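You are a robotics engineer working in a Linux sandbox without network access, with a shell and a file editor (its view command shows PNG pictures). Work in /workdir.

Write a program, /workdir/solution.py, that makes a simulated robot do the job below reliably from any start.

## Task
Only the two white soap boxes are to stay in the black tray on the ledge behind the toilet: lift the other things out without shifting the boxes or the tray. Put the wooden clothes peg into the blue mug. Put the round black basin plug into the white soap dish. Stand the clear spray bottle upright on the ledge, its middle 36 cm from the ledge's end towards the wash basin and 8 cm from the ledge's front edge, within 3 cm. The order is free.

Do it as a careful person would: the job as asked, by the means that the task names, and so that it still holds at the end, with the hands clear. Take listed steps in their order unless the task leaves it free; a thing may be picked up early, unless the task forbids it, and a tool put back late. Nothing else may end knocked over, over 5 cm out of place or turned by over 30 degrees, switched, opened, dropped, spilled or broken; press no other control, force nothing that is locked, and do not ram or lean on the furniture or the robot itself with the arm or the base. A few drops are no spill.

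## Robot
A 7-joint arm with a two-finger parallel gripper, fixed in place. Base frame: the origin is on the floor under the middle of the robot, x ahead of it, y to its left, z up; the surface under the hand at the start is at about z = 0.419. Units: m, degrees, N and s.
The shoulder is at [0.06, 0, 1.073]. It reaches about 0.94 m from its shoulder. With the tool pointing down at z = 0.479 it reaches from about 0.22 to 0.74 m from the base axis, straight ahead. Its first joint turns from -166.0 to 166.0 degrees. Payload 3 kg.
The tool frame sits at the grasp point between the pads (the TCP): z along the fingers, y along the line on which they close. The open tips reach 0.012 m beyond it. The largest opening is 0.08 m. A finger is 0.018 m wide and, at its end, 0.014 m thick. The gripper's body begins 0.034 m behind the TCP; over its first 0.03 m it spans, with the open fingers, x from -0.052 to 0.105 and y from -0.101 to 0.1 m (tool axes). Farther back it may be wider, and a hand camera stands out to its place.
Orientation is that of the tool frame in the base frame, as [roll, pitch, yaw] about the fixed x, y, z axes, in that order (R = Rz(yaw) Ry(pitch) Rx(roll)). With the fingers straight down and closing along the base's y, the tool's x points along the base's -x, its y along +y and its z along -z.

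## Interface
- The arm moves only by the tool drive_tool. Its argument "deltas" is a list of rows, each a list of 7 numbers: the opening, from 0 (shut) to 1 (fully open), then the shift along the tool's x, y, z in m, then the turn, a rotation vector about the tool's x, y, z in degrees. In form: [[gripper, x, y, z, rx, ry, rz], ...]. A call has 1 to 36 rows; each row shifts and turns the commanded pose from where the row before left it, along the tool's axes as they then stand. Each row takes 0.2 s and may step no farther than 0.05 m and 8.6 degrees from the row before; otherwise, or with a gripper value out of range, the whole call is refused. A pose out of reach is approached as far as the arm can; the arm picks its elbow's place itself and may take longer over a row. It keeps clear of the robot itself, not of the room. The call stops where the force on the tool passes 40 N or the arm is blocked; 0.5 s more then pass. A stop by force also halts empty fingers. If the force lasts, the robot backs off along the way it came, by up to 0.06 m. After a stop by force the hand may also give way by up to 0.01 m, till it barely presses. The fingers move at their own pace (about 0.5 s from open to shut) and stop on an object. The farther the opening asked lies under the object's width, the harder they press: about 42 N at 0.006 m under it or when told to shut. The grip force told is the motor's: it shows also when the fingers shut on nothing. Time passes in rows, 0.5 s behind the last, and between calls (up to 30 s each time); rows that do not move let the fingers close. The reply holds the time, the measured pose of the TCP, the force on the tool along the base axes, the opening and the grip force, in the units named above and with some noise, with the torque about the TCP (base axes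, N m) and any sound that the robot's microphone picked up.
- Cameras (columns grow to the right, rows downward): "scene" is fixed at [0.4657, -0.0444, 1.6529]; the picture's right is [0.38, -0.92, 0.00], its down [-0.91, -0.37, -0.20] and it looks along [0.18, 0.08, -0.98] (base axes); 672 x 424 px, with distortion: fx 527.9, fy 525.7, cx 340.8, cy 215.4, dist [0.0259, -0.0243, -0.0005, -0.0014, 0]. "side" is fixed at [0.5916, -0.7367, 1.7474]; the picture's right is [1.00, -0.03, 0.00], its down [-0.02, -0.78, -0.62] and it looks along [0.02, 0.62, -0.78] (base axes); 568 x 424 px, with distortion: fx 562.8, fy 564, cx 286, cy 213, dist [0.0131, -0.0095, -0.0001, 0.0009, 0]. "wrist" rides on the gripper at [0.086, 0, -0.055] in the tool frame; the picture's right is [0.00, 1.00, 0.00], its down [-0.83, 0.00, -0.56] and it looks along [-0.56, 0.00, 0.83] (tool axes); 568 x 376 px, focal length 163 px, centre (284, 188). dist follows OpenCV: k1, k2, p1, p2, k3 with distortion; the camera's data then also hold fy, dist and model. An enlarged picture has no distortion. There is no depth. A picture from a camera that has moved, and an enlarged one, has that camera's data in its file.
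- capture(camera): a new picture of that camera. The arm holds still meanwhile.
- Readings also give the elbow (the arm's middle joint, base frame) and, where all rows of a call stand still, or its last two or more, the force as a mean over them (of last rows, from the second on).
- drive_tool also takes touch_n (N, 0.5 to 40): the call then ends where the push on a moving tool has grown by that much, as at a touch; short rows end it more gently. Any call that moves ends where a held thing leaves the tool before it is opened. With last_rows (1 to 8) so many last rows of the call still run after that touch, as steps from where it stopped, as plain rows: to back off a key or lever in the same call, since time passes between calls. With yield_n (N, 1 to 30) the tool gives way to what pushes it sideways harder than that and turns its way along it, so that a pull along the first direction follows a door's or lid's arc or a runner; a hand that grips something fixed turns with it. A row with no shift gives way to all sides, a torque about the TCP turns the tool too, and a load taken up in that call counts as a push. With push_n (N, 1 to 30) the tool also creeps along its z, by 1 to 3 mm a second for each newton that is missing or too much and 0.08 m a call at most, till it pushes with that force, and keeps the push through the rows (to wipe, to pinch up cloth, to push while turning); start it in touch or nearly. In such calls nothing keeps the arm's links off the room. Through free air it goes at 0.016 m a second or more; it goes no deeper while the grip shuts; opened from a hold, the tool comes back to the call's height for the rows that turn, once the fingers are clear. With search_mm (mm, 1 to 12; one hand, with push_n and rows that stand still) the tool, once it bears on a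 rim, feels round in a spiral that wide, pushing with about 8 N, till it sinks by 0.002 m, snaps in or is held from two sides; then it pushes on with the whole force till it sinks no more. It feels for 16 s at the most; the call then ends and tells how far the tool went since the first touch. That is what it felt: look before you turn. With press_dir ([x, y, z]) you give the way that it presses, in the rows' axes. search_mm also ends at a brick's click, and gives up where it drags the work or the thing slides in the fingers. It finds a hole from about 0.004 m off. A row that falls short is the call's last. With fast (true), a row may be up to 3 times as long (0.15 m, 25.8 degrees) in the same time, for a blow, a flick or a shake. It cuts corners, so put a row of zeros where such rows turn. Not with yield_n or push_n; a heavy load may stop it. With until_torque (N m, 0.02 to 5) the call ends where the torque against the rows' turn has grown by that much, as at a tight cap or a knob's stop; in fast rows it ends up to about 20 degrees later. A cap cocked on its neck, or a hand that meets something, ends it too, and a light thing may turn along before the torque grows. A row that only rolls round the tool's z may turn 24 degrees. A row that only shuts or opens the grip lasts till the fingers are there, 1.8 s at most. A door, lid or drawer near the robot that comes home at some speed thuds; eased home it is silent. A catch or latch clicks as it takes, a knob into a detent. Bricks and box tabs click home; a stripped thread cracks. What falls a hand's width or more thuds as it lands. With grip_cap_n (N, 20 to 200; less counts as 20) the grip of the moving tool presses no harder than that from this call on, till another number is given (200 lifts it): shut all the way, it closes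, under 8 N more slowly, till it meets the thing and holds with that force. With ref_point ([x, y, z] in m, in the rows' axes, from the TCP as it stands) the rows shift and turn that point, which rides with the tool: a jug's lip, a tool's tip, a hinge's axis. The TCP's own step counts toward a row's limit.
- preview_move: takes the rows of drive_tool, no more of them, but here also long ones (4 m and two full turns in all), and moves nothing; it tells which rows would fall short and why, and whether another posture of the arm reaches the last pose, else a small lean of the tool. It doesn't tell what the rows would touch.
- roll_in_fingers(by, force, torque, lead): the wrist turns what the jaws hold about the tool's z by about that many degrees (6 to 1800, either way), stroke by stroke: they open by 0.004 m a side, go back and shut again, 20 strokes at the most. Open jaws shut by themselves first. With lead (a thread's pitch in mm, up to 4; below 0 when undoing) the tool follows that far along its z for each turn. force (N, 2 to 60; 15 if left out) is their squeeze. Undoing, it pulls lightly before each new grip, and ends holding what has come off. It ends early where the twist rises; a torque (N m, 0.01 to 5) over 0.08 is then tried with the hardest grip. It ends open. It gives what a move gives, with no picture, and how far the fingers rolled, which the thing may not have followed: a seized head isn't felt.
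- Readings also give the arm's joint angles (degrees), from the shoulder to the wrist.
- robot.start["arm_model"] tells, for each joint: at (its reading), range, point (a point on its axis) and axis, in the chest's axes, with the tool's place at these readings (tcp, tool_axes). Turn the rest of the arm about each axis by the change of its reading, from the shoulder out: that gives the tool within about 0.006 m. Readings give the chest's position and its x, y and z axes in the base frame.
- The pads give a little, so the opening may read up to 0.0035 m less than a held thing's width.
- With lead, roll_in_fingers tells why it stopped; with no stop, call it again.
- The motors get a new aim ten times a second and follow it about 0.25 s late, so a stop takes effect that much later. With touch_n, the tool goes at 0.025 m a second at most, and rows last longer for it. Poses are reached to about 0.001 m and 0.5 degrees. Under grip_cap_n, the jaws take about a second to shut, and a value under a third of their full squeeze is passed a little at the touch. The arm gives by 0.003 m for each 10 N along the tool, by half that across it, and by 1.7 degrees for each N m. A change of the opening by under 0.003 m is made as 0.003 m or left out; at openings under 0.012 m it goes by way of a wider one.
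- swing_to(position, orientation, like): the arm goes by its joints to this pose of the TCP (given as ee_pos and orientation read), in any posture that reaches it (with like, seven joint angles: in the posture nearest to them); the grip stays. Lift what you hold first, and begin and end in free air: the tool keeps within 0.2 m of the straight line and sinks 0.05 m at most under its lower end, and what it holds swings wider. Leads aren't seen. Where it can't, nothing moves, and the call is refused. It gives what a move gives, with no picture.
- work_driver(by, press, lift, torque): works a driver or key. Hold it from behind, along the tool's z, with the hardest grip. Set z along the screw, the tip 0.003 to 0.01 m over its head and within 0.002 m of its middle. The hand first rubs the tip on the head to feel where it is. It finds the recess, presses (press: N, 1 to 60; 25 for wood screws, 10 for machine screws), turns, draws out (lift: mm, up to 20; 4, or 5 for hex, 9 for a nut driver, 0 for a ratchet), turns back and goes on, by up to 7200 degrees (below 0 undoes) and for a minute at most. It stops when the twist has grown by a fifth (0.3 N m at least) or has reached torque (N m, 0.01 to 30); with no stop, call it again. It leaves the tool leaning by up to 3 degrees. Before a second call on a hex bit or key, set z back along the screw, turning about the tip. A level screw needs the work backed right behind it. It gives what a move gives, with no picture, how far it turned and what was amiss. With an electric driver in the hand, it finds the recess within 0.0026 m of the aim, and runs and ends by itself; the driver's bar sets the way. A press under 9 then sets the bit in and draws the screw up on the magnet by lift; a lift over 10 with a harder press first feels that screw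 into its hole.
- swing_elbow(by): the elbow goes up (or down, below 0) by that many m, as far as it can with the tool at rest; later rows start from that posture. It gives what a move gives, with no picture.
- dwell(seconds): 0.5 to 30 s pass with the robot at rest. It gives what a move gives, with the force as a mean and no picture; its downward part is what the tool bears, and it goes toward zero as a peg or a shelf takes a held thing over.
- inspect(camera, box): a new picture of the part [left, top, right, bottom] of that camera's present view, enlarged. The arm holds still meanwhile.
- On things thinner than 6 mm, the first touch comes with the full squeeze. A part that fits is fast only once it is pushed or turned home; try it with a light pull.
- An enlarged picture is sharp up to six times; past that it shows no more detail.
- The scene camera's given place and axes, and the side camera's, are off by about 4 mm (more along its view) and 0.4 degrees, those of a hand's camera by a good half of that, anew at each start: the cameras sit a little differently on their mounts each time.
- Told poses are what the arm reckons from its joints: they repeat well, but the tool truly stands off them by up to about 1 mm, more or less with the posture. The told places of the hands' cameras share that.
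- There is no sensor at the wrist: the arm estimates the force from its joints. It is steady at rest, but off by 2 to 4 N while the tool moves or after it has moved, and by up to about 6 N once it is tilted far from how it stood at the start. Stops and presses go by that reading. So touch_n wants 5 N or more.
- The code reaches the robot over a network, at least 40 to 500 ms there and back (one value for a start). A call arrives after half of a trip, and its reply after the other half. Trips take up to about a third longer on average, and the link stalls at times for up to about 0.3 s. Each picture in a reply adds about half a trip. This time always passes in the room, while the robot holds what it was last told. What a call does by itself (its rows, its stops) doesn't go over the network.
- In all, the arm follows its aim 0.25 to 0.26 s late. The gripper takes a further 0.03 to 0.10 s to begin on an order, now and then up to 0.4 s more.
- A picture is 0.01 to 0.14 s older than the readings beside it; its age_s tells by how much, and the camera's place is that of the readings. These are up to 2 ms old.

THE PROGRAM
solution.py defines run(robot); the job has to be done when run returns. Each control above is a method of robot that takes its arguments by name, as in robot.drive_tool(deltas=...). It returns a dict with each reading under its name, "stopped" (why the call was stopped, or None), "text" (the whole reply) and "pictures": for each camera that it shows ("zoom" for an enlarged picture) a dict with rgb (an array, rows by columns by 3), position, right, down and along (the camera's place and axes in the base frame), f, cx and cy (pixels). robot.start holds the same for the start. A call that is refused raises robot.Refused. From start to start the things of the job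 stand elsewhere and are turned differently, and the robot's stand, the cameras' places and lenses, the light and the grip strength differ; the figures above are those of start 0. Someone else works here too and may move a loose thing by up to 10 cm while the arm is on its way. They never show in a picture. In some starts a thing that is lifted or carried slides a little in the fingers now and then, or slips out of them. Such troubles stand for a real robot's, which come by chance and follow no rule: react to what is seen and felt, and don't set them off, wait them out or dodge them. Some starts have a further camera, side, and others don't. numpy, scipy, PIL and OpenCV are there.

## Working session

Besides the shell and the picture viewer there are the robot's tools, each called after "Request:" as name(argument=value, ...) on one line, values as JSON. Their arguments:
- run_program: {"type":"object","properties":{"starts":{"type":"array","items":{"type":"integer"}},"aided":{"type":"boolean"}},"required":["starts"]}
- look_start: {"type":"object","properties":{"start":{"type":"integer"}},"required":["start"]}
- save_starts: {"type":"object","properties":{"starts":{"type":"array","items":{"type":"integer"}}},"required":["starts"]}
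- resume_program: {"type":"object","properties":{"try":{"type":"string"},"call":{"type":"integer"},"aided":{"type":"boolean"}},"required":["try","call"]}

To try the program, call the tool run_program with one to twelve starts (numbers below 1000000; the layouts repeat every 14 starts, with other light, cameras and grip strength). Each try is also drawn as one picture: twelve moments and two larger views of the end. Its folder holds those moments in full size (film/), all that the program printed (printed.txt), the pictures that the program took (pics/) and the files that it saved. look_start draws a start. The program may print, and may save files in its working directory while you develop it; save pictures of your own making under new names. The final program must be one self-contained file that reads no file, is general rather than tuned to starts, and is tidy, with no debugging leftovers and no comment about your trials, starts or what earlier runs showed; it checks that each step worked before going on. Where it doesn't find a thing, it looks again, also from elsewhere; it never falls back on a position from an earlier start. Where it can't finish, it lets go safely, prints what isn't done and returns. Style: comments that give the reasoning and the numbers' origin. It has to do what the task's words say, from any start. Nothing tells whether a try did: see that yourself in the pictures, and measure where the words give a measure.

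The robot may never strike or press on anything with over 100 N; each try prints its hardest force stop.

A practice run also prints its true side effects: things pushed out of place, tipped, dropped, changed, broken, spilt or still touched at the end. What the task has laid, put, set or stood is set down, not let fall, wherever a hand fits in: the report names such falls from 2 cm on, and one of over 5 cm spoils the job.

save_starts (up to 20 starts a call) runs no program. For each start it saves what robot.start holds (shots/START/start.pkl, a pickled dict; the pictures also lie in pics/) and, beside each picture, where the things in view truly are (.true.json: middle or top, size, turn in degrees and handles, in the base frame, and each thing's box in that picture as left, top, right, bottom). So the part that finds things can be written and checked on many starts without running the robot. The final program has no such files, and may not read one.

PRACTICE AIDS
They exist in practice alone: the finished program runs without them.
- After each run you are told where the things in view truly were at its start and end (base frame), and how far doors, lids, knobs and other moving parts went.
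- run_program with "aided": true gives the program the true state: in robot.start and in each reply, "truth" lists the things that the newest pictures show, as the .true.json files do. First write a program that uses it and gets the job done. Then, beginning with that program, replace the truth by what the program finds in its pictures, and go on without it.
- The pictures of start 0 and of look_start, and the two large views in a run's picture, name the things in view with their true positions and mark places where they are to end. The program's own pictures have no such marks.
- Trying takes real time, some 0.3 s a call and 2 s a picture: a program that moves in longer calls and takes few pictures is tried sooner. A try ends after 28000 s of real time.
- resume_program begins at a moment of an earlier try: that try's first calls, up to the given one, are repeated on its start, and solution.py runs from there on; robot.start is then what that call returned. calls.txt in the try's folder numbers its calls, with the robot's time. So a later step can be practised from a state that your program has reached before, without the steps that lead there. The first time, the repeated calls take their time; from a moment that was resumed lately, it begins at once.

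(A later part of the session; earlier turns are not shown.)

Request:
run_program(starts=[100,101,102,103,104,105,106,107,108,109,110,111], aided=false)

```text
start 100: the program ran to its end; ended at 277 s after 252 calls; force stops 0; side effects: none; picture: runs/021_start100/film.png
truly, at the start (base frame, m): clothes peg middle [0.665, 0.211, 0.598], turned 0.0 degrees; mug middle [0.728, -0.209, 0.636], turned 0.0 degrees; plain spray bottle middle [0.755, 0.3, 0.675], turned -110.0 degrees; toilet ledge top [0.713, -0.11, 0.589], turned -90.0 degrees; basin plug middle [0.745, 0.215, 0.608], turned -90.0 degrees; soap dish middle [0.7, -0.109, 0.601], turned 0.0 degrees; flush button middle [0.735, -0.14, 0.998], slid to -0.0 (shut 0.0, open 0.012); plain spray head middle [0.757, 0.305, 0.699], turned -110.0 degrees; soap box middle [0.675, 0.148, 0.61], turned 0.0 degrees; beige jaw middle [0.661, 0.219, 0.598], turned to -0.0 degrees (shut 0.0, open 16.0)
truly, at the end (base frame, m): clothes peg middle [0.725, -0.209, 0.63], turned 157.0 degrees; mug middle [0.728, -0.209, 0.636], turned 0.0 degrees; plain spray bottle middle [0.714, -0.01, 0.671], turned -94.0 degrees; toilet ledge top [0.713, -0.11, 0.589], turned -90.0 degrees; basin plug middle [0.702, -0.108, 0.613], turned -140.0 degrees; soap dish middle [0.7, -0.109, 0.601], turned 0.0 degrees; plain spray trigger middle [0.716, 0.015, 0.763], turned to -0.0 degrees (shut 0.0, open 22.0); plain spray head middle [0.715, -0.004, 0.695], turned -94.0 degrees; soap box middle [0.675, 0.282, 0.61], turned 0.0 degrees; soap box middle [0.675, 0.148, 0.61], turned 0.0 degrees; tray middle [0.692, 0.217, 0.597], turned -90.0 degrees; flush button middle [0.735, -0.14, 0.998], slid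 to -0.0 (shut 0.0, open 0.012); hand spray trigger middle [0.61, 0.252, 0.465], turned to -0.0 degrees (shut 0.0, open 10.0); hand spray middle [0.568, 0.252, 0.445], turned -90.0 degrees
truly, parts that move: flush button slides from 0 (shut) to 12 (open) mm: -0 at the start, -0 to -0 on the way, -0 at the end; beige jaw turns from 0 (shut) to 16 (open) degrees: -0 at the start, -0 to -0 on the way, -0 at the end; dispenser key slides from 0 (shut) to 8 (open) mm: -0 at the start, -0 to -0 on the way, -0 at the end; hand spray trigger turns from 0 (shut) to 10 (open) degrees: -0 at the start, -0 to -0 on the way, -0 at the end; plain spray trigger turns from 0 (shut) to 22 (open) degrees: -0 at the start, -0 to -0 on the way, -0 at the end; angle valve knob turns from 0 (shut) to 90 (open) degrees: 90 at the start, 90 to 90 on the way, 90 at the end; toilet lid turns from 0 (shut) to 99 (open) degrees: -0 at the start, -0 to -0 on the way, -0 at the end; toilet seat turns from 0 (shut) to 97 (open) degrees: -0 at the start, -0 to -0 on the way, -0 at the end
Done: only the soap boxes are left in the tray.

start 101: the program ran to its end; ended at 318 s after 285 calls; force stops 0; side effects: none; picture: runs/021_start101/film.png
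truly, at the start (base frame, m): clothes peg middle [0.765, 0.161, 0.598], turned 0.0 degrees; mug middle [0.828, -0.293, 0.636], turned 0.0 degrees; plain spray bottle middle [0.855, 0.25, 0.675], turned -110.0 degrees; toilet ledge top [0.813, -0.16, 0.589], turned -90.0 degrees; basin plug middle [0.845, 0.165, 0.608], turned -90.0 degrees; soap dish middle [0.789, -0.194, 0.601], turned 180.0 degrees; flush button middle [0.835, -0.19, 0.998], slid to -0.0 (shut 0.0, open 0.012); dispenser lid middle [0.825, -0.438, 0.771], turned -125.0 degrees
truly, at the end (base frame, m): clothes peg middle [0.808, -0.306, 0.633], turned 49.0 degrees; mug middle [0.828, -0.293, 0.636], turned 0.0 degrees; plain spray bottle middle [0.813, -0.061, 0.671], turned -124.0 degrees; toilet ledge top [0.813, -0.16, 0.589], turned -90.0 degrees; basin plug middle [0.79, -0.193, 0.613], turned -135.0 degrees; soap dish middle [0.789, -0.194, 0.601], turned 180.0 degrees; plain spray trigger middle [0.827, -0.04, 0.763], turned to -0.0 degrees (shut 0.0, open 22.0); plain spray head middle [0.816, -0.056, 0.695], turned -124.0 degrees; soap box middle [0.775, 0.232, 0.61], turned 0.0 degrees; soap box middle [0.775, 0.098, 0.61], turned 0.0 degrees; tray middle [0.792, 0.167, 0.597], turned -90.0 degrees; flush button middle [0.835, -0.19, 0.998], slid to -0.0 (shut 0.0, open 0.012); hand spray middle [0.668, 0.202, 0.445], turned -90.0 degrees
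truly, parts that move: flush button slides from 0 (shut) to 12 (open) mm: -0 at the start, -0 to -0 on the way, -0 at the end; dispenser key slides from 0 (shut) to 8 (open) mm: -0 at the start, -0 to -0 on the way, -0 at the end; beige jaw turns from 0 (shut) to 16 (open) degrees: -0 at the start, -0 to -0 on the way, -0 at the end; plain spray trigger turns from 0 (shut) to 22 (open) degrees: -0 at the start, -0 to -0 on the way, -0 at the end; angle valve knob turns from 0 (shut) to 90 (open) degrees: 90 at the start, 90 to 90 on the way, 90 at the end; toilet lid turns from 0 (shut) to 99 (open) degrees: -0 at the start, -0 to -0 on the way, -0 at the end; hand spray trigger turns from 0 (shut) to 10 (open) degrees: -0 at the start, -0 to -0 on the way, -0 at the end; toilet seat turns from 0 (shut) to 97 (open) degrees: -0 at the start, -0 to -0 on the way, -0 at the end
Setback: the peg isn't where it was.
Done: only the soap boxes are left in the tray.

start 102: the program ran to its end; ended at 280 s after 278 calls; force stops 0; side effects: none; picture: runs/021_start102/film.png
truly, at the start (base frame, m): clothes peg middle [0.665, 0.261, 0.598], turned 0.0 degrees; mug middle [0.703, -0.18, 0.636], turned 0.0 degrees; plain spray bottle middle [0.755, 0.35, 0.675], turned -110.0 degrees; toilet ledge top [0.714, -0.06, 0.589], turned -90.0 degrees; basin plug middle [0.745, 0.265, 0.608], turned -90.0 degrees; soap dish middle [0.675, -0.08, 0.601], turned 0.0 degrees; flush button middle [0.735, -0.09, 0.998], slid to -0.0 (shut 0.0, open 0.012); soap box middle [0.675, 0.198, 0.61], turned 0.0 degrees
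truly, at the end (base frame, m): clothes peg middle [0.701, -0.18, 0.629], turned 149.0 degrees; mug middle [0.703, -0.18, 0.636], turned 0.0 degrees; plain spray bottle middle [0.714, 0.04, 0.671], turned -114.0 degrees; toilet ledge top [0.714, -0.06, 0.589], turned -90.0 degrees; basin plug middle [0.679, -0.077, 0.613], turned -141.0 degrees; soap dish middle [0.675, -0.08, 0.601], turned 0.0 degrees; plain spray trigger middle [0.724, 0.063, 0.763], turned to -0.0 degrees (shut 0.0, open 22.0); plain spray head middle [0.716, 0.046, 0.695], turned -114.0 degrees; soap box middle [0.675, 0.332, 0.61], turned 0.0 degrees; soap box middle [0.675, 0.198, 0.61], turned 0.0 degrees; tray middle [0.692, 0.267, 0.597], turned -90.0 degrees; flush button middle [0.735, -0.09, 0.998], slid to -0.0 (shut 0.0, open 0.012); hand spray trigger middle [0.61, 0.302, 0.465], turned to -0.0 degrees (shut 0.0, open 10.0); hand spray middle [0.568, 0.302, 0.445], turned -90.0 degrees
truly, parts that move: flush button slides from 0 (shut) to 12 (open) mm: -0 at the start, -0 to -0 on the way, -0 at the end; beige jaw turns from 0 (shut) to 16 (open) degrees: -0 at the start, -0 to -0 on the way, -0 at the end; plain spray trigger turns from 0 (shut) to 22 (open) degrees: -0 at the start, -0 to -0 on the way, -0 at the end; dispenser key slides from 0 (shut) to 8 (open) mm: -0 at the start, -0 to -0 on the way, -0 at the end; hand spray trigger turns from 0 (shut) to 10 (open) degrees: -0 at the start, -0 to -0 on the way, -0 at the end; angle valve knob turns from 0 (shut) to 90 (open) degrees: 90 at the start, 90 to 90 on the way, 90 at the end; toilet lid turns from 0 (shut) to 99 (open) degrees: -0 at the start, -0 to -0 on the way, -0 at the end; toilet seat turns from 0 (shut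) to 97 (open) degrees: -0 at the start, -0 to -0 on the way, -0 at the end
Setback: the peg isn't where it was.
Done: only the soap boxes are left in the tray.

start 103: the program ran to its end; ended at 271 s after 253 calls; force stops 0; side effects: none; picture: runs/021_start103/film.png
truly, at the start (base frame, m): clothes peg middle [0.32, 0.62, 0.598], turned 45.0 degrees; mug middle [0.66, 0.335, 0.636], turned 45.0 degrees; plain spray bottle middle [0.321, 0.746, 0.675], turned -65.0 degrees; toilet ledge top [0.582, 0.427, 0.589], turned -45.0 degrees; basin plug middle [0.374, 0.679, 0.608], turned -45.0 degrees; soap dish middle [0.569, 0.386, 0.601], turned 45.0 degrees; dispenser lid middle [0.76, 0.23, 0.771], turned -80.0 degrees; flush button middle [0.618, 0.421, 0.998], slid to -0.0 (shut 0.0, open 0.012); dispenser key middle [0.715, 0.222, 0.639], slid to -0.0 (shut 0.0, open 0.008); wall soap dispenser middle [0.753, 0.229, 0.677], turned -80.0 degrees
truly, at the end (base frame, m): clothes peg middle [0.656, 0.332, 0.63], turned -155.0 degrees; mug middle [0.66, 0.335, 0.636], turned 45.0 degrees; plain spray bottle middle [0.513, 0.496, 0.671], turned -69.0 degrees; toilet ledge top [0.582, 0.427, 0.589], turned -45.0 degrees; basin plug middle [0.567, 0.386, 0.613], turned -95.0 degrees; soap dish middle [0.569, 0.386, 0.601], turned 45.0 degrees; plain spray trigger middle [0.504, 0.519, 0.763], turned to -0.0 degrees (shut 0.0, open 22.0); plain spray head middle [0.511, 0.501, 0.695], turned -69.0 degrees; soap box middle [0.278, 0.677, 0.61], turned 45.0 degrees; soap box middle [0.372, 0.582, 0.61], turned 45.0 degrees; tray middle [0.336, 0.643, 0.597], turned -45.0 degrees; flush button middle [0.618, 0.421, 0.998],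 slid to -0.0 (shut 0.0, open 0.012); hand spray trigger middle [0.253, 0.609, 0.465], turned to -0.0 degrees (shut 0.0, open 10.0); hand spray middle [0.223, 0.58, 0.445], turned -45.0 degrees
truly, parts that move: flush button slides from 0 (shut) to 12 (open) mm: -0 at the start, -0 to -0 on the way, -0 at the end; dispenser key slides from 0 (shut) to 8 (open) mm: -0 at the start, -0 to -0 on the way, -0 at the end; beige jaw turns from 0 (shut) to 16 (open) degrees: -0 at the start, -0 to -0 on the way, -0 at the end; plain spray trigger turns from 0 (shut) to 22 (open) degrees: -0 at the start, -0 to -0 on the way, -0 at the end; hand spray trigger turns from 0 (shut) to 10 (open) degrees: -0 at the start, -0 to -0 on the way, -0 at the end; angle valve knob turns from 0 (shut) to 90 (open) degrees: 90 at the start, 90 to 90 on the way, 90 at the end; toilet lid turns from 0 (shut) to 99 (open) degrees: -0 at the start, -0 to -0 on the way, -0 at the end; toilet seat turns from 0 (shut) to 97 (open) degrees: -0 at the start, -0 to -0 on the way, -0 at the end
Done: only the soap boxes are left in the tray.

start 104: the program ran to its end; ended at 317 s after 304 calls; force stops 0; side effects: none; picture: runs/021_start104/film.png
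truly, at the start (base frame, m): clothes peg middle [0.665, 0.211, 0.598], turned 0.0 degrees; mug middle [0.701, -0.23, 0.636], turned 0.0 degrees; plain spray bottle middle [0.755, 0.3, 0.675], turned -110.0 degrees; toilet ledge top [0.714, -0.11, 0.589], turned -90.0 degrees; basin plug middle [0.745, 0.215, 0.608], turned -90.0 degrees; soap dish middle [0.731, -0.119, 0.601], turned -15.0 degrees; flush button middle [0.735, -0.14, 0.998], slid to -0.0 (shut 0.0, open 0.012); dispenser lid middle [0.698, -0.375, 0.771], turned -125.0 degrees; dispenser key middle [0.661, -0.349, 0.639], slid to -0.0 (shut 0.0, open 0.008)
truly, at the end (base frame, m): clothes peg middle [0.699, -0.231, 0.631], turned 154.0 degrees; mug middle [0.701, -0.23, 0.636], turned 0.0 degrees; plain spray bottle middle [0.712, -0.01, 0.671], turned -95.0 degrees; toilet ledge top [0.714, -0.11, 0.589], turned -90.0 degrees; basin plug middle [0.713, -0.109, 0.614], turned -135.0 degrees; soap dish middle [0.731, -0.119, 0.601], turned -15.0 degrees; plain spray trigger middle [0.715, 0.015, 0.763], turned to -0.0 degrees (shut 0.0, open 22.0); plain spray head middle [0.713, -0.004, 0.695], turned -95.0 degrees; soap box middle [0.675, 0.282, 0.61], turned 0.0 degrees; soap box middle [0.675, 0.148, 0.61], turned 0.0 degrees; tray middle [0.692, 0.217, 0.597], turned -90.0 degrees; flush button middle [0.735, -0.14, 0.998], slid to -0.0 (shut 0.0, open 0.012); hand spray middle [0.568, 0.252, 0.445], turned -90.0 degrees
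truly, parts that move: flush button slides from 0 (shut) to 12 (open) mm: -0 at the start, -0 to -0 on the way, -0 at the end; dispenser key slides from 0 (shut) to 8 (open) mm: -0 at the start, -0 to -0 on the way, -0 at the end; beige jaw turns from 0 (shut) to 16 (open) degrees: -0 at the start, -0 to -0 on the way, -0 at the end; plain spray trigger turns from 0 (shut) to 22 (open) degrees: -0 at the start, -0 to -0 on the way, -0 at the end; angle valve knob turns from 0 (shut) to 90 (open) degrees: 90 at the start, 90 to 90 on the way, 90 at the end; toilet lid turns from 0 (shut) to 99 (open) degrees: -0 at the start, -0 to -0 on the way, -0 at the end; toilet seat turns from 0 (shut) to 97 (open) degrees: -0 at the start, -0 to -0 on the way, -0 at the end
Carrying the peg: it slid in the fingers.
Setback: the plug isn't where it was.
Carrying the bottle: it slid in the fingers.
Done: only the soap boxes are left in the tray.

start 105: the program ran to its end; ended at 343 s after 301 calls; force stops 0; side effects: none; picture: runs/021_start105/film.png
truly, at the start (base frame, m): clothes peg middle [0.356, 0.655, 0.598], turned 45.0 degrees; mug middle [0.72, 0.396, 0.636], turned -132.0 degrees; plain spray bottle middle [0.357, 0.781, 0.675], turned -65.0 degrees; toilet ledge top [0.617, 0.462, 0.589], turned -45.0 degrees; basin plug middle [0.41, 0.714, 0.608], turned -45.0 degrees; soap dish middle [0.607, 0.424, 0.601], turned 45.0 degrees; plain spray head middle [0.354, 0.787, 0.699], turned -65.0 degrees; plain spray trigger middle [0.346, 0.804, 0.767], turned to -0.0 degrees (shut 0.0, open 22.0); flush button middle [0.654, 0.456, 0.998], slid to -0.0 (shut 0.0, open 0.012); soap box middle [0.408, 0.617, 0.61], turned 45.0 degrees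; beige jaw middle [0.348, 0.658, 0.598], turned to -0.0 degrees (shut 0.0, open 16.0); soap box middle [0.313, 0.712, 0.61], turned 45.0 degrees; tray middle [0.371, 0.678, 0.597], turned -45.0 degrees
truly, at the end (base frame, m): clothes peg middle [0.729, 0.408, 0.617], turned 36.0 degrees; mug middle [0.72, 0.396, 0.636], turned -132.0 degrees; plain spray bottle middle [0.548, 0.533, 0.671], turned -80.0 degrees; toilet ledge top [0.617, 0.462, 0.589], turned -45.0 degrees; basin plug middle [0.607, 0.424, 0.613], turned -74.0 degrees; soap dish middle [0.607, 0.424, 0.601], turned 45.0 degrees; plain spray trigger middle [0.543, 0.558, 0.763], turned to -0.0 degrees (shut 0.0, open 22.0); plain spray head middle [0.546, 0.539, 0.695], turned -80.0 degrees; soap box middle [0.313, 0.712, 0.61], turned 45.0 degrees; soap box middle [0.408, 0.618, 0.61], turned 45.0 degrees; tray middle [0.371, 0.678, 0.597], turned -45.0 degrees; flush button middle [0.654, 0.456, 0.998], slid to -0.0 (shut 0.0, open 0.012); hand spray middle [0.259, 0.615, 0.445], turned -45.0 degrees
truly, parts that move: plain spray trigger turns from 0 (shut) to 22 (open) degrees: -0 at the start, -0 to -0 on the way, -0 at the end; flush button slides from 0 (shut) to 12 (open) mm: -0 at the start, -0 to -0 on the way, -0 at the end; beige jaw turns from 0 (shut) to 16 (open) degrees: -0 at the start, -0 to -0 on the way, -0 at the end; dispenser key slides from 0 (shut) to 8 (open) mm: -0 at the start, -0 to -0 on the way, -0 at the end; angle valve knob turns from 0 (shut) to 90 (open) degrees: 90 at the start, 90 to 90 on the way, 90 at the end; toilet lid turns from 0 (shut) to 99 (open) degrees: -0 at the start, -0 to -0 on the way, -0 at the end; toilet seat turns from 0 (shut) to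 97 (open) degrees: -0 at the start, -0 to -0 on the way, -0 at the end
Carrying the peg: it slipped out.
Setback: the peg has to be taken up again.
Carrying the peg: it slid in the fingers.
Done: only the soap boxes are left in the tray.

start 106: the program ran to its end; ended at 276 s after 283 calls; force stops 0; side effects: none; picture: runs/021_start106/film.png
truly, at the start (base frame, m): clothes peg middle [0.715, 0.211, 0.598], turned 0.0 degrees; mug middle [0.778, -0.265, 0.636], turned 0.0 degrees; plain spray bottle middle [0.805, 0.3, 0.675], turned -110.0 degrees; toilet ledge top [0.763, -0.11, 0.589], turned -90.0 degrees; basin plug middle [0.795, 0.215, 0.608], turned -90.0 degrees; soap dish middle [0.75, -0.128, 0.601], turned 95.0 degrees; flush button middle [0.785, -0.14, 0.998], slid to -0.0 (shut 0.0, open 0.012)
truly, at the end (base frame, m): clothes peg middle [0.776, -0.262, 0.631], turned 157.0 degrees; mug middle [0.778, -0.265, 0.636], turned 0.0 degrees; plain spray bottle middle [0.762, -0.009, 0.671], turned -119.0 degrees; toilet ledge top [0.763, -0.11, 0.589], turned -90.0 degrees; basin plug middle [0.75, -0.128, 0.613], turned -124.0 degrees; soap dish middle [0.75, -0.128, 0.601], turned 95.0 degrees; plain spray trigger middle [0.774, 0.012, 0.763], turned to -0.0 degrees (shut 0.0, open 22.0); plain spray head middle [0.765, -0.004, 0.695], turned -119.0 degrees; soap box middle [0.725, 0.282, 0.61], turned 0.0 degrees; soap box middle [0.725, 0.148, 0.61], turned 0.0 degrees; tray middle [0.742, 0.217, 0.597], turned -90.0 degrees; flush button middle [0.785, -0.14, 0.998], slid to -0.0 (shut 0.0, open 0.012); hand spray trigger middle [0.66, 0.252, 0.465], turned to -0.0 degrees (shut 0.0, open 10.0); hand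 spray middle [0.618, 0.252, 0.445], turned -90.0 degrees
truly, parts that move: flush button slides from 0 (shut) to 12 (open) mm: -0 at the start, -0 to -0 on the way, -0 at the end; plain spray trigger turns from 0 (shut) to 22 (open) degrees: -0 at the start, -0 to -0 on the way, -0 at the end; beige jaw turns from 0 (shut) to 16 (open) degrees: -0 at the start, -0 to -0 on the way, -0 at the end; dispenser key slides from 0 (shut) to 8 (open) mm: -0 at the start, -0 to -0 on the way, -0 at the end; hand spray trigger turns from 0 (shut) to 10 (open) degrees: -0 at the start, -0 to -0 on the way, -0 at the end; angle valve knob turns from 0 (shut) to 90 (open) degrees: 90 at the start, 90 to 90 on the way, 90 at the end; toilet lid turns from 0 (shut) to 99 (open) degrees: -0 at the start, -0 to -0 on the way, -0 at the end; toilet seat turns from 0 (shut) to 97 (open) degrees: -0 at the start, -0 to -0 on the way, -0 at the end
Setback: the peg isn't where it was.
Done: only the soap boxes are left in the tray.

start 107: the program ran to its end; ended at 287 s after 267 calls; force stops 0; side effects: none; picture: runs/021_start107/film.png
truly, at the start (base frame, m): clothes peg middle [0.62, -0.321, 0.598], turned -45.0 degrees; mug middle [0.333, -0.696, 0.636], turned -45.0 degrees; plain spray bottle middle [0.746, -0.322, 0.675], turned -155.0 degrees; toilet ledge top [0.427, -0.582, 0.589], turned -135.0 degrees; basin plug middle [0.679, -0.375, 0.608], turned -135.0 degrees; soap dish middle [0.406, -0.59, 0.601], turned -1.0 degrees; plain spray head middle [0.751, -0.319, 0.699], turned -155.0 degrees; flush button middle [0.421, -0.618, 0.998], slid to -0.0 (shut 0.0, open 0.012); plain spray trigger middle [0.769, -0.311, 0.767], turned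 to -0.0 degrees (shut 0.0, open 22.0); soap box middle [0.582, -0.373, 0.61], turned -45.0 degrees; beige jaw middle [0.622, -0.313, 0.598], turned to -0.0 degrees (shut 0.0, open 16.0); soap box middle [0.677, -0.278, 0.61], turned -45.0 degrees; tray middle [0.643, -0.336, 0.597], turned -135.0 degrees
truly, at the end (base frame, m): clothes peg middle [0.326, -0.693, 0.629], turned 116.0 degrees; mug middle [0.333, -0.696, 0.636], turned -45.0 degrees; plain spray bottle middle [0.496, -0.511, 0.671], turned -145.0 degrees; toilet ledge top [0.427, -0.582, 0.589], turned -135.0 degrees; basin plug middle [0.408, -0.589, 0.613], turned -180.0 degrees; soap dish middle [0.406, -0.59, 0.601], turned -1.0 degrees; plain spray trigger middle [0.516, -0.497, 0.763], turned to -0.0 degrees (shut 0.0, open 22.0); plain spray head middle [0.5, -0.507, 0.695], turned -145.0 degrees; soap box middle [0.677, -0.278, 0.61], turned -45.0 degrees; soap box middle [0.582, -0.373, 0.61], turned -45.0 degrees; tray middle [0.643, -0.336, 0.597], turned -135.0 degrees; flush button middle [0.421, -0.618, 0.998], slid to -0.0 (shut 0.0, open 0.012); hand spray trigger middle [0.609, -0.253, 0.465], turned to -0.0 degrees (shut 0.0, open 10.0); hand spray middle [0.58, -0.223, 0.445], turned -135.0 degrees
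truly, parts that move: flush button slides from 0 (shut) to 12 (open) mm: -0 at the start, -0 to -0 on the way, -0 at the end; plain spray trigger turns from 0 (shut) to 22 (open) degrees: -0 at the start, -0 to -0 on the way, -0 at the end; beige jaw turns from 0 (shut) to 16 (open) degrees: -0 at the start, -0 to -0 on the way, -0 at the end; hand spray trigger turns from 0 (shut) to 10 (open) degrees: -0 at the start, -0 to -0 on the way, -0 at the end; dispenser key slides from 0 (shut) to 8 (open) mm: -0 at the start, -0 to -0 on the way, -0 at the end; angle valve knob turns from 0 (shut) to 90 (open) degrees: 90 at the start, 90 to 90 on the way, 90 at the end; toilet lid turns from 0 (shut) to 99 (open) degrees: -0 at the start, -0 to -0 on the way, -0 at the end; toilet seat turns from 0 (shut) to 97 (open) degrees: -0 at the start, -0 to -0 on the way, -0 at the end
Carrying the peg: it slid in the fingers.
Done: only the soap boxes are left in the tray.

start 108: the program ran to its end; ended at 255 s after 257 calls; force stops 0; side effects: none; picture: runs/021_start108/film.png
truly, at the start (base frame, m): clothes peg middle [0.356, 0.655, 0.598], turned 45.0 degrees; mug middle [0.693, 0.407, 0.636], turned 45.0 degrees; plain spray bottle middle [0.357, 0.781, 0.675], turned -65.0 degrees; toilet ledge top [0.618, 0.462, 0.589], turned -45.0 degrees; basin plug middle [0.41, 0.714, 0.608], turned -45.0 degrees; soap dish middle [0.602, 0.458, 0.601], turned 45.0 degrees; plain spray head middle [0.355, 0.787, 0.699], turned -65.0 degrees; plain spray trigger middle [0.346, 0.804, 0.767], turned to -0.0 degrees (shut 0.0, open 22.0); beige jaw middle [0.348, 0.658, 0.598], turned to -0.0 degrees (shut 0.0, open 16.0); soap box middle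 [0.313, 0.712, 0.61], turned 45.0 degrees; soap box middle [0.408, 0.617, 0.61], turned 45.0 degrees
truly, at the end (base frame, m): clothes peg middle [0.693, 0.401, 0.631], turned -169.0 degrees; mug middle [0.693, 0.407, 0.636], turned 45.0 degrees; plain spray bottle middle [0.545, 0.532, 0.671], turned -80.0 degrees; toilet ledge top [0.618, 0.462, 0.589], turned -45.0 degrees; basin plug middle [0.603, 0.46, 0.613], turned -95.0 degrees; soap dish middle [0.603, 0.458, 0.601], turned 45.0 degrees; plain spray trigger middle [0.541, 0.556, 0.763], turned to -0.0 degrees (shut 0.0, open 22.0); plain spray head middle [0.544, 0.538, 0.695], turned -80.0 degrees; soap box middle [0.313, 0.712, 0.61], turned 45.0 degrees; soap box middle [0.408, 0.617, 0.61], turned 45.0 degrees; tray middle [0.371, 0.678, 0.597], turned -45.0 degrees; flush button middle [0.654, 0.456, 0.998], slid to -0.0 (shut 0.0, open 0.012); hand spray trigger middle [0.288, 0.645, 0.465], turned to -0.0 degrees (shut 0.0, open 10.0); hand spray middle [0.259, 0.615, 0.445], turned -45.0 degrees
truly, parts that move: plain spray trigger turns from 0 (shut) to 22 (open) degrees: -0 at the start, -0 to -0 on the way, -0 at the end; beige jaw turns from 0 (shut) to 16 (open) degrees: -0 at the start, -0 to -0 on the way, -0 at the end; flush button slides from 0 (shut) to 12 (open) mm: -0 at the start, -0 to -0 on the way, -0 at the end; dispenser key slides from 0 (shut) to 8 (open) mm: -0 at the start, -0 to -0 on the way, -0 at the end; hand spray trigger turns from 0 (shut) to 10 (open) degrees: -0 at the start, -0 to -0 on the way, -0 at the end; angle valve knob turns from 0 (shut) to 90 (open) degrees: 90 at the start, 90 to 90 on the way, 90 at the end; toilet lid turns from 0 (shut) to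 99 (open) degrees: -0 at the start, -0 to -0 on the way, -0 at the end; toilet seat turns from 0 (shut) to 97 (open) degrees: -0 at the start, -0 to -0 on the way, -0 at the end
Done: only the soap boxes are left in the tray.

start 109: the program ran to its end; ended at 287 s after 262 calls; force stops 0; side effects: none; picture: runs/021_start109/film.png
truly, at the start (base frame, m): clothes peg middle [0.715, 0.211, 0.598], turned 0.0 degrees; mug middle [0.778, -0.257, 0.636], turned 0.0 degrees; plain spray bottle middle [0.805, 0.3, 0.675], turned -110.0 degrees; toilet ledge top [0.764, -0.11, 0.589], turned -90.0 degrees; basin plug middle [0.795, 0.215, 0.608], turned -90.0 degrees; soap dish middle [0.717, -0.122, 0.601], turned 92.0 degrees; flush button middle [0.785, -0.14, 0.998], slid to -0.0 (shut 0.0, open 0.012); dispenser lid middle [0.775, -0.402, 0.771], turned -125.0 degrees
truly, at the end (base frame, m): clothes peg middle [0.773, -0.258, 0.63], turned 154.0 degrees; mug middle [0.778, -0.257, 0.636], turned 0.0 degrees; plain spray bottle middle [0.764, -0.012, 0.671], turned -120.0 degrees; toilet ledge top [0.764, -0.11, 0.589], turned -90.0 degrees; basin plug middle [0.717, -0.121, 0.613], turned -110.0 degrees; soap dish middle [0.717, -0.122, 0.601], turned 92.0 degrees; plain spray trigger middle [0.777, 0.009, 0.763], turned to -0.0 degrees (shut 0.0, open 22.0); plain spray head middle [0.767, -0.007, 0.695], turned -120.0 degrees; soap box middle [0.725, 0.282, 0.61], turned 0.0 degrees; soap box middle [0.725, 0.148, 0.61], turned 0.0 degrees; tray middle [0.742, 0.217, 0.597], turned -90.0 degrees; flush button middle [0.785, -0.14, 0.998], slid to -0.0 (shut 0.0, open 0.012); hand spray trigger middle [0.66, 0.252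, 0.465], turned to -0.0 degrees (shut 0.0, open 10.0); hand spray middle [0.618, 0.252, 0.445], turned -90.0 degrees
truly, parts that move: flush button slides from 0 (shut) to 12 (open) mm: -0 at the start, -0 to -0 on the way, -0 at the end; dispenser key slides from 0 (shut) to 8 (open) mm: -0 at the start, -0 to -0 on the way, -0 at the end; plain spray trigger turns from 0 (shut) to 22 (open) degrees: -0 at the start, -0 to -0 on the way, -0 at the end; beige jaw turns from 0 (shut) to 16 (open) degrees: -0 at the start, -0 to -0 on the way, -0 at the end; hand spray trigger turns from 0 (shut) to 10 (open) degrees: -0 at the start, -0 to -0 on the way, -0 at the end; angle valve knob turns from 0 (shut) to 90 (open) degrees: 90 at the start, 90 to 90 on the way, 90 at the end; toilet lid turns from 0 (shut) to 99 (open) degrees: -0 at the start, -0 to -0 on the way, -0 at the end; toilet seat turns from 0 (shut) to 97 (open) degrees: -0 at the start, -0 to -0 on the way, -0 at the end
Done: only the soap boxes are left in the tray.

start 110: the program ran to its end; ended at 294 s after 259 calls; force stops 0; side effects: none; picture: runs/021_start110/film.png
truly, at the start (base frame, m): clothes peg middle [0.497, 0.372, 0.598], turned 45.0 degrees; mug middle [0.831, 0.127, 0.636], turned 45.0 degrees; plain spray bottle middle [0.499, 0.499, 0.675], turned -65.0 degrees; toilet ledge top [0.759, 0.179, 0.589], turned -45.0 degrees; basin plug middle [0.552, 0.431, 0.608], turned -45.0 degrees; soap dish middle [0.741, 0.178, 0.601], turned 45.0 degrees; plain spray head middle [0.496, 0.504, 0.699], turned -65.0 degrees; plain spray trigger middle [0.488, 0.521, 0.767], turned to -0.0 degrees (shut 0.0, open 22.0); soap box middle [0.455, 0.429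, 0.61], turned 45.0 degrees; beige jaw middle [0.49, 0.375, 0.598], turned to -0.0 degrees (shut 0.0, open 16.0); tray middle [0.513, 0.395, 0.597], turned -45.0 degrees
truly, at the end (base frame, m): clothes peg middle [0.805, 0.121, 0.631], turned 22.0 degrees; mug middle [0.831, 0.127, 0.636], turned 45.0 degrees; plain spray bottle middle [0.689, 0.25, 0.671], turned -55.0 degrees; toilet ledge top [0.759, 0.179, 0.589], turned -45.0 degrees; basin plug middle [0.743, 0.181, 0.613], turned -95.0 degrees; soap dish middle [0.741, 0.178, 0.601], turned 45.0 degrees; plain spray trigger middle [0.675, 0.27, 0.763], turned to -0.0 degrees (shut 0.0, open 22.0); plain spray head middle [0.686, 0.254, 0.695], turned -55.0 degrees; soap box middle [0.455, 0.429, 0.61], turned 45.0 degrees; soap box middle [0.55, 0.334, 0.61], turned 45.0 degrees; tray middle [0.512, 0.395, 0.597], turned -45.0 degrees; flush button middle [0.795, 0.173, 0.998], slid to -0.0 (shut 0.0, open 0.012); hand spray trigger middle [0.43, 0.362, 0.465], turned to -0.0 degrees (shut 0.0, open 10.0); hand spray middle [0.4, 0.332, 0.445], turned -45.0 degrees
truly, parts that move: plain spray trigger turns from 0 (shut) to 22 (open) degrees: -0 at the start, -0 to -0 on the way, -0 at the end; beige jaw turns from 0 (shut) to 16 (open) degrees: -0 at the start, -0 to -0 on the way, -0 at the end; flush button slides from 0 (shut) to 12 (open) mm: -0 at the start, -0 to -0 on the way, -0 at the end; dispenser key slides from 0 (shut) to 8 (open) mm: -0 at the start, -0 to -0 on the way, -0 at the end; hand spray trigger turns from 0 (shut) to 10 (open) degrees: -0 at the start, -0 to -0 on the way, -0 at the end; angle valve knob turns from 0 (shut) to 90 (open) degrees: 90 at the start, 90 to 90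 on the way, 90 at the end; toilet lid turns from 0 (shut) to 99 (open) degrees: -0 at the start, -0 to -0 on the way, -0 at the end; toilet seat turns from 0 (shut) to 97 (open) degrees: -0 at the start, -0 to -0 on the way, -0 at the end
Done: only the soap boxes are left in the tray.

start 111: the program ran to its end; ended at 289 s after 279 calls; force stops 0; side effects: none; picture: runs/021_start111/film.png
truly, at the start (base frame, m): clothes peg middle [0.497, 0.372, 0.598], turned 45.0 degrees; mug middle [0.831, 0.127, 0.636], turned 45.0 degrees; plain spray bottle middle [0.499, 0.499, 0.675], turned -65.0 degrees; toilet ledge top [0.759, 0.179, 0.589], turned -45.0 degrees; basin plug middle [0.552, 0.431, 0.608], turned -45.0 degrees; soap dish middle [0.741, 0.178, 0.601], turned 45.0 degrees; plain spray trigger middle [0.488, 0.521, 0.767], turned to -0.0 degrees (shut 0.0, open 22.0); plain spray head middle [0.496, 0.504, 0.699], turned -65.0 degrees; soap box middle [0.455, 0.429, 0.61], turned 45.0 degrees
truly, at the end (base frame, m): clothes peg middle [0.838, 0.118, 0.632], turned -168.0 degrees; mug middle [0.831, 0.127, 0.636], turned 45.0 degrees; plain spray bottle middle [0.675, 0.242, 0.671], turned -47.0 degrees; toilet ledge top [0.759, 0.179, 0.589], turned -45.0 degrees; basin plug middle [0.741, 0.179, 0.613], turned -95.0 degrees; soap dish middle [0.741, 0.178, 0.601], turned 45.0 degrees; plain spray trigger middle [0.658, 0.261, 0.763], turned to -0.0 degrees (shut 0.0, open 22.0); plain spray head middle [0.671, 0.247, 0.695], turned -47.0 degrees; soap box middle [0.455, 0.429, 0.61], turned 45.0 degrees; soap box middle [0.55, 0.334, 0.61], turned 45.0 degrees; tray middle [0.512, 0.395, 0.597], turned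 -45.0 degrees; flush button middle [0.795, 0.173, 0.998], slid to -0.0 (shut 0.0, open 0.012); hand spray trigger middle [0.43, 0.362, 0.465], turned to -0.0 degrees (shut 0.0, open 10.0); hand spray middle [0.4, 0.332, 0.445], turned -45.0 degrees
truly, parts that move: plain spray trigger turns from 0 (shut) to 22 (open) degrees: -0 at the start, -0 to -0 on the way, -0 at the end; beige jaw turns from 0 (shut) to 16 (open) degrees: -0 at the start, -0 to -0 on the way, -0 at the end; flush button slides from 0 (shut) to 12 (open) mm: -0 at the start, -0 to -0 on the way, -0 at the end; dispenser key slides from 0 (shut) to 8 (open) mm: -0 at the start, -0 to -0 on the way, -0 at the end; hand spray trigger turns from 0 (shut) to 10 (open) degrees: -0 at the start, -0 to -0 on the way, -0 at the end; angle valve knob turns from 0 (shut) to 90 (open) degrees: 90 at the start, 90 to 90 on the way, 90 at the end; toilet lid turns from 0 (shut) to 99 (open) degrees: -0 at the start, -0 to -0 on the way, -0 at the end; toilet seat turns from 0 (shut) to 97 (open) degrees: -0 at the start, -0 to -0 on the way, -0 at the end
Carrying the bottle: it slid in the fingers.
Carrying the bottle: it slid in the fingers.
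Carrying the bottle: it slid in the fingers.
Carrying the bottle: it slid in the fingers.
Carrying the bottle: it slid in the fingers.
Done: only the soap boxes are left in the tray.
```

View /workdir/runs/021_start104/film.png

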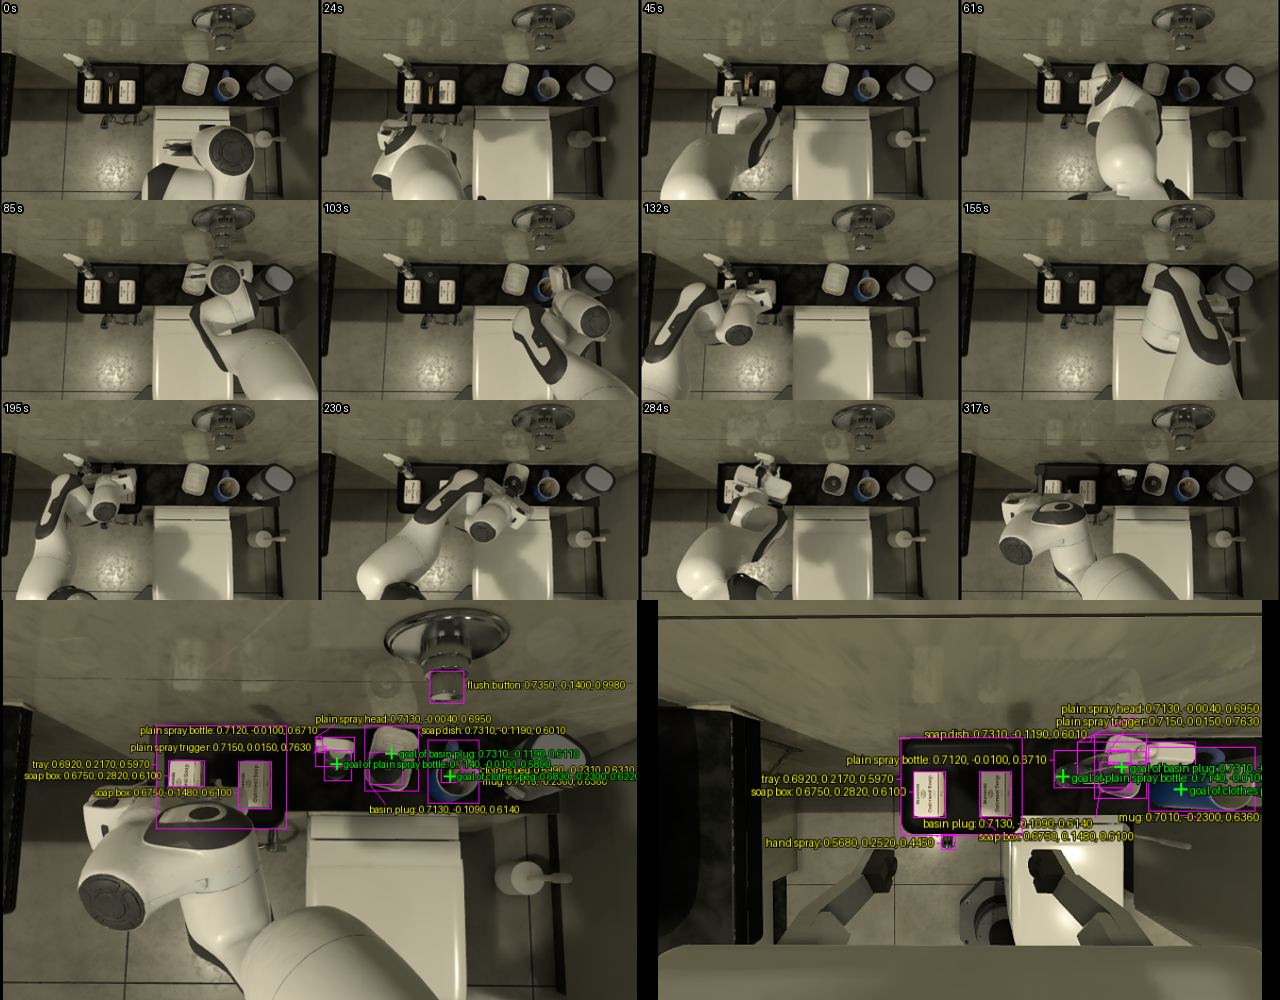

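```bash
cd /workdir; ls runs/021_start111/pics | wc -l; ls runs/021_start111/pics | tail -8; sed -n '185,280p' runs/021_start111/calls.txt | cut -c1-150
```

```text
198
309_wrist.json
309_wrist.png
310_zoom.json
310_zoom.png
314_wrist.json
314_wrist.png
315_zoom.json
315_zoom.png
185 212.3 s inspect
186 213.4 s drive_tool
187 213.5 s inspect
188 214.8 s drive_tool
189 214.9 s inspect
190 216.8 s drive_tool
191 216.9 s inspect
192 218.0 s drive_tool
193 218.1 s inspect
194 219.4 s drive_tool
195 219.6 s inspect
196 220.8 s drive_tool
197 221.0 s inspect
198 222.7 s drive_tool
199 222.8 s inspect
200 223.8 s drive_tool
201 224.0 s inspect
202 225.2 s drive_tool
203 225.4 s inspect
204 226.6 s drive_tool
205 226.8 s inspect
206 228.1 s drive_tool
207 228.2 s inspect
208 229.9 s drive_tool
209 230.1 s inspect
210 231.1 s drive_tool
211 231.2 s inspect
212 232.5 s drive_tool
213 232.7 s inspect
214 233.9 s drive_tool
215 234.1 s inspect
216 235.3 s drive_tool
217 235.5 s inspect
218 236.8 s drive_tool
219 236.9 s inspect
220 238.2 s drive_tool
221 238.4 s inspect
222 239.6 s drive_tool
223 239.7 s inspect
224 241.4 s drive_tool
225 241.5 s inspect
226 242.6 s drive_tool
227 242.7 s inspect
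228 243.9 s drive_tool
229 244.1 s inspect
230 245.3 s drive_tool
231 245.5 s inspect
232 246.7 s drive_tool
233 246.8 s inspect
234 248.0 s drive_tool
235 248.2 s inspect
236 249.4 s drive_tool
237 249.6 s inspect
238 250.8 s drive_tool
239 250.9 s inspect
240 252.4 s drive_tool
241 252.5 s inspect
242 253.8 s drive_tool
243 253.9 s inspect
244 255.1 s drive_tool
245 255.2 s inspect
246 256.5 s drive_tool
247 256.6 s inspect
248 257.8 s drive_tool
249 258.0 s inspect
250 259.3 s drive_tool
251 259.4 s inspect
252 260.6 s drive_tool
253 260.8 s inspect
254 262.2 s drive_tool
255 262.4 s inspect
256 263.4 s drive_tool
257 263.6 s inspect
258 264.6 s drive_tool
259 264.7 s inspect
260 265.8 s drive_tool
261 265.9 s inspect
262 266.9 s drive_tool
263 267.1 s inspect
264 268.8 s drive_tool
265 270.2 s drive_tool
266 271.7 s drive_tool
267 272.9 s drive_tool
268 274.8 s swing_to
269 276.6 s swing_to
270 278.3 s swing_to
271 280.2 s swing_to
272 282.1 s swing_to
273 283.5 s drive_tool
274 283.7 s capture
275 283.9 s inspect
276 285.7 s swing_to
277 288.1 s swing_to
278 288.2 s capture
279 288.5 s inspect
```

```bash
cd /workdir && ls runs/021_start104/pics | grep png | tr '\n' ' '; echo; ls runs/021_start111/pics | grep png | tr '\n' ' '; echo; cat runs/021_start111/pics/315_zoom.json; grep -n "capture\|swing" runs/021_start104/calls.txt | awk '{print $1,$2,$4}' | cut -d: -f2 | tr '\n' ';'
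```

```text
000_scene.png 000_side.png 000_wrist.png 005_zoom.png 008_wrist.png 009_zoom.png 013_wrist.png 014_zoom.png 020_zoom.png 023_zoom.png 025_zoom.png 027_zoom.png 029_zoom.png 032_zoom.png 034_zoom.png 036_zoom.png 041_zoom.png 045_zoom.png 050_zoom.png 055_zoom.png 059_zoom.png 064_zoom.png 069_zoom.png 073_zoom.png 078_zoom.png 082_zoom.png 087_zoom.png 092_zoom.png 096_zoom.png 101_zoom.png 105_zoom.png 110_zoom.png 111_zoom.png 123_wrist.png 124_zoom.png 131_wrist.png 132_zoom.png 142_zoom.png 144_zoom.png 146_zoom.png 149_zoom.png 151_zoom.png 153_zoom.png 166_wrist.png 167_zoom.png 173_wrist.png 174_zoom.png 183_zoom.png 186_zoom.png 188_zoom.png 190_zoom.png 192_zoom.png 194_zoom.png 196_zoom.png 227_zoom.png 237_wrist.png 238_zoom.png 244_wrist.png 245_zoom.png 252_zoom.png 254_zoom.png 256_zoom.png 258_zoom.png 260_zoom.png 262_zoom.png 264_zoom.png 266_zoom.png 268_zoom.png 270_zoom.png 273_zoom.png 275_zoom.png 277_zoom.png 279_zoom.png 281_zoom.png 283_zoom.png 285_zoom.png 287_zoom.png 289_zoom.png 291_zoom.png 293_zoom.png 296_zoom.png 298_zoom.png 300_zoom.png 302_zoom.png 304_zoom.png 306_zoom.png 308_zoom.png 310_zoom.png 312_zoom.png 314_zoom.png 316_zoom.png 318_zoom.png 320_zoom.png 323_zoom.png 325_zoom.png 327_zoom.png 335_wrist.png 336_zoom.png 340_wrist.png 341_zoom.png 
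000_scene.png 000_side.png 000_wrist.png 004_zoom.png 008_wrist.png 009_zoom.png 012_wrist.png 013_zoom.png 018_zoom.png 020_zoom.png 023_zoom.png 025_zoom.png 027_zoom.png 029_zoom.png 032_zoom.png 034_zoom.png 037_zoom.png 042_zoom.png 047_zoom.png 051_zoom.png 056_zoom.png 061_zoom.png 065_zoom.png 070_zoom.png 074_zoom.png 079_zoom.png 084_zoom.png 088_zoom.png 093_zoom.png 098_zoom.png 099_zoom.png 112_wrist.png 113_zoom.png 116_wrist.png 117_zoom.png 125_zoom.png 128_zoom.png 130_zoom.png 132_zoom.png 135_zoom.png 137_zoom.png 139_zoom.png 172_zoom.png 182_wrist.png 183_zoom.png 187_wrist.png 188_zoom.png 197_zoom.png 200_zoom.png 202_zoom.png 204_zoom.png 206_zoom.png 208_zoom.png 211_zoom.png 213_zoom.png 215_zoom.png 217_zoom.png 219_zoom.png 221_zoom.png 223_zoom.png 225_zoom.png 228_zoom.png 230_zoom.png 232_zoom.png 234_zoom.png 236_zoom.png 238_zoom.png 240_zoom.png 242_zoom.png 245_zoom.png 247_zoom.png 249_zoom.png 251_zoom.png 253_zoom.png 255_zoom.png 257_zoom.png 259_zoom.png 261_zoom.png 264_zoom.png 266_zoom.png 268_zoom.png 270_zoom.png 272_zoom.png 274_zoom.png 276_zoom.png 278_zoom.png 280_zoom.png 282_zoom.png 285_zoom.png 287_zoom.png 289_zoom.png 291_zoom.png 293_zoom.png 295_zoom.png 297_zoom.png 309_wrist.png 310_zoom.png 314_wrist.png 315_zoom.png 
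{"position": [0.4909, 0.3785, 0.9729], "right": [0.7035, -0.7107, 0.0031], "down": [-0.7107, -0.7035, -0.0031], "along": [0.0044, 0.0, -1.0], "f": 448.4, "cx": 253.7, "cy": 229.4, "age_s": 0.023}1 4.9 swing_to;2 6.6 swing_to;3 8.2 swing_to;5 9.8 swing_to;6 11.1 swing_to;7 11.2 capture;9 13.2 swing_to;10 14.7 swing_to;11 14.8 capture;13 23.6 swing_to;14 25.3 swing_to;101 103.2 swing_to;102 105.0 swing_to;103 107.5 swing_to;105 109.2 capture;107 111.0 swing_to;108 112.4 swing_to;109 114.0 swing_to;110 115.7 swing_to;111 117.4 swing_to;112 117.4 capture;114 125.0 swing_to;115 126.7 swing_to;116 128.5 swing_to;117 130.3 swing_to;118 132.2 swing_to;137 150.2 swing_to;138 151.9 swing_to;139 153.7 swing_to;140 155.4 swing_to;142 157.3 capture;144 160.1 swing_to;145 161.8 swing_to;146 163.5 swing_to;147 165.4 swing_to;148 165.5 capture;150 172.7 swing_to;151 174.7 swing_to;152 176.5 swing_to;153 178.9 swing_to;154 180.5 swing_to;202 231.7 swing_to;203 233.5 swing_to;204 235.4 swing_to;206 237.1 capture;208 239.1 swing_to;209 240.9 swing_to;210 242.8 swing_to;211 244.6 swing_to;212 244.7 capture;214 251.7 swing_to;215 253.1 swing_to;216 254.5 swing_to;296 309.9 swing_to;297 311.9 swing_to;299 313.3 capture;301 314.8 swing_to;302 317.1 swing_to;303 317.2 capture;
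```

```bash
cd /workdir && cat > sh.py <<'E'
import sys,cv2,numpy as np,glob
def sheet(run,nums,cols,w=400,gain=1.5):
    ims=[]
    for n in nums:
        f=glob.glob(f'runs/{run}/pics/{int(n):03d}_*.png')[0]; im=cv2.imread(f); im=cv2.resize(im,(w,int(w*376/568)),interpolation=cv2.INTER_AREA)
        im=(255*(im/255.)**(1/gain)).astype(np.uint8); cv2.putText(im,str(n),(4,16),0,.55,(0,255,255),1); ims.append(im)
    while len(ims)%cols: ims.append(0*ims[0])
    return np.vstack([np.hstack(ims[i:i+cols]) for i in range(0,len(ims),cols)])
if __name__=='__main__':
    cv2.imwrite(sys.argv[1],sheet(sys.argv[2],sys.argv[4:],int(sys.argv[3])))
E
python3 sh.py o.png 021_start104 4 132 142 144 146 149 151 153 174 183 192 227 336; python3 sh.py o2.png 021_start111 4 208 213 221 228 236 245 253 264 274 285 293 297
```

```text
(no output)
```

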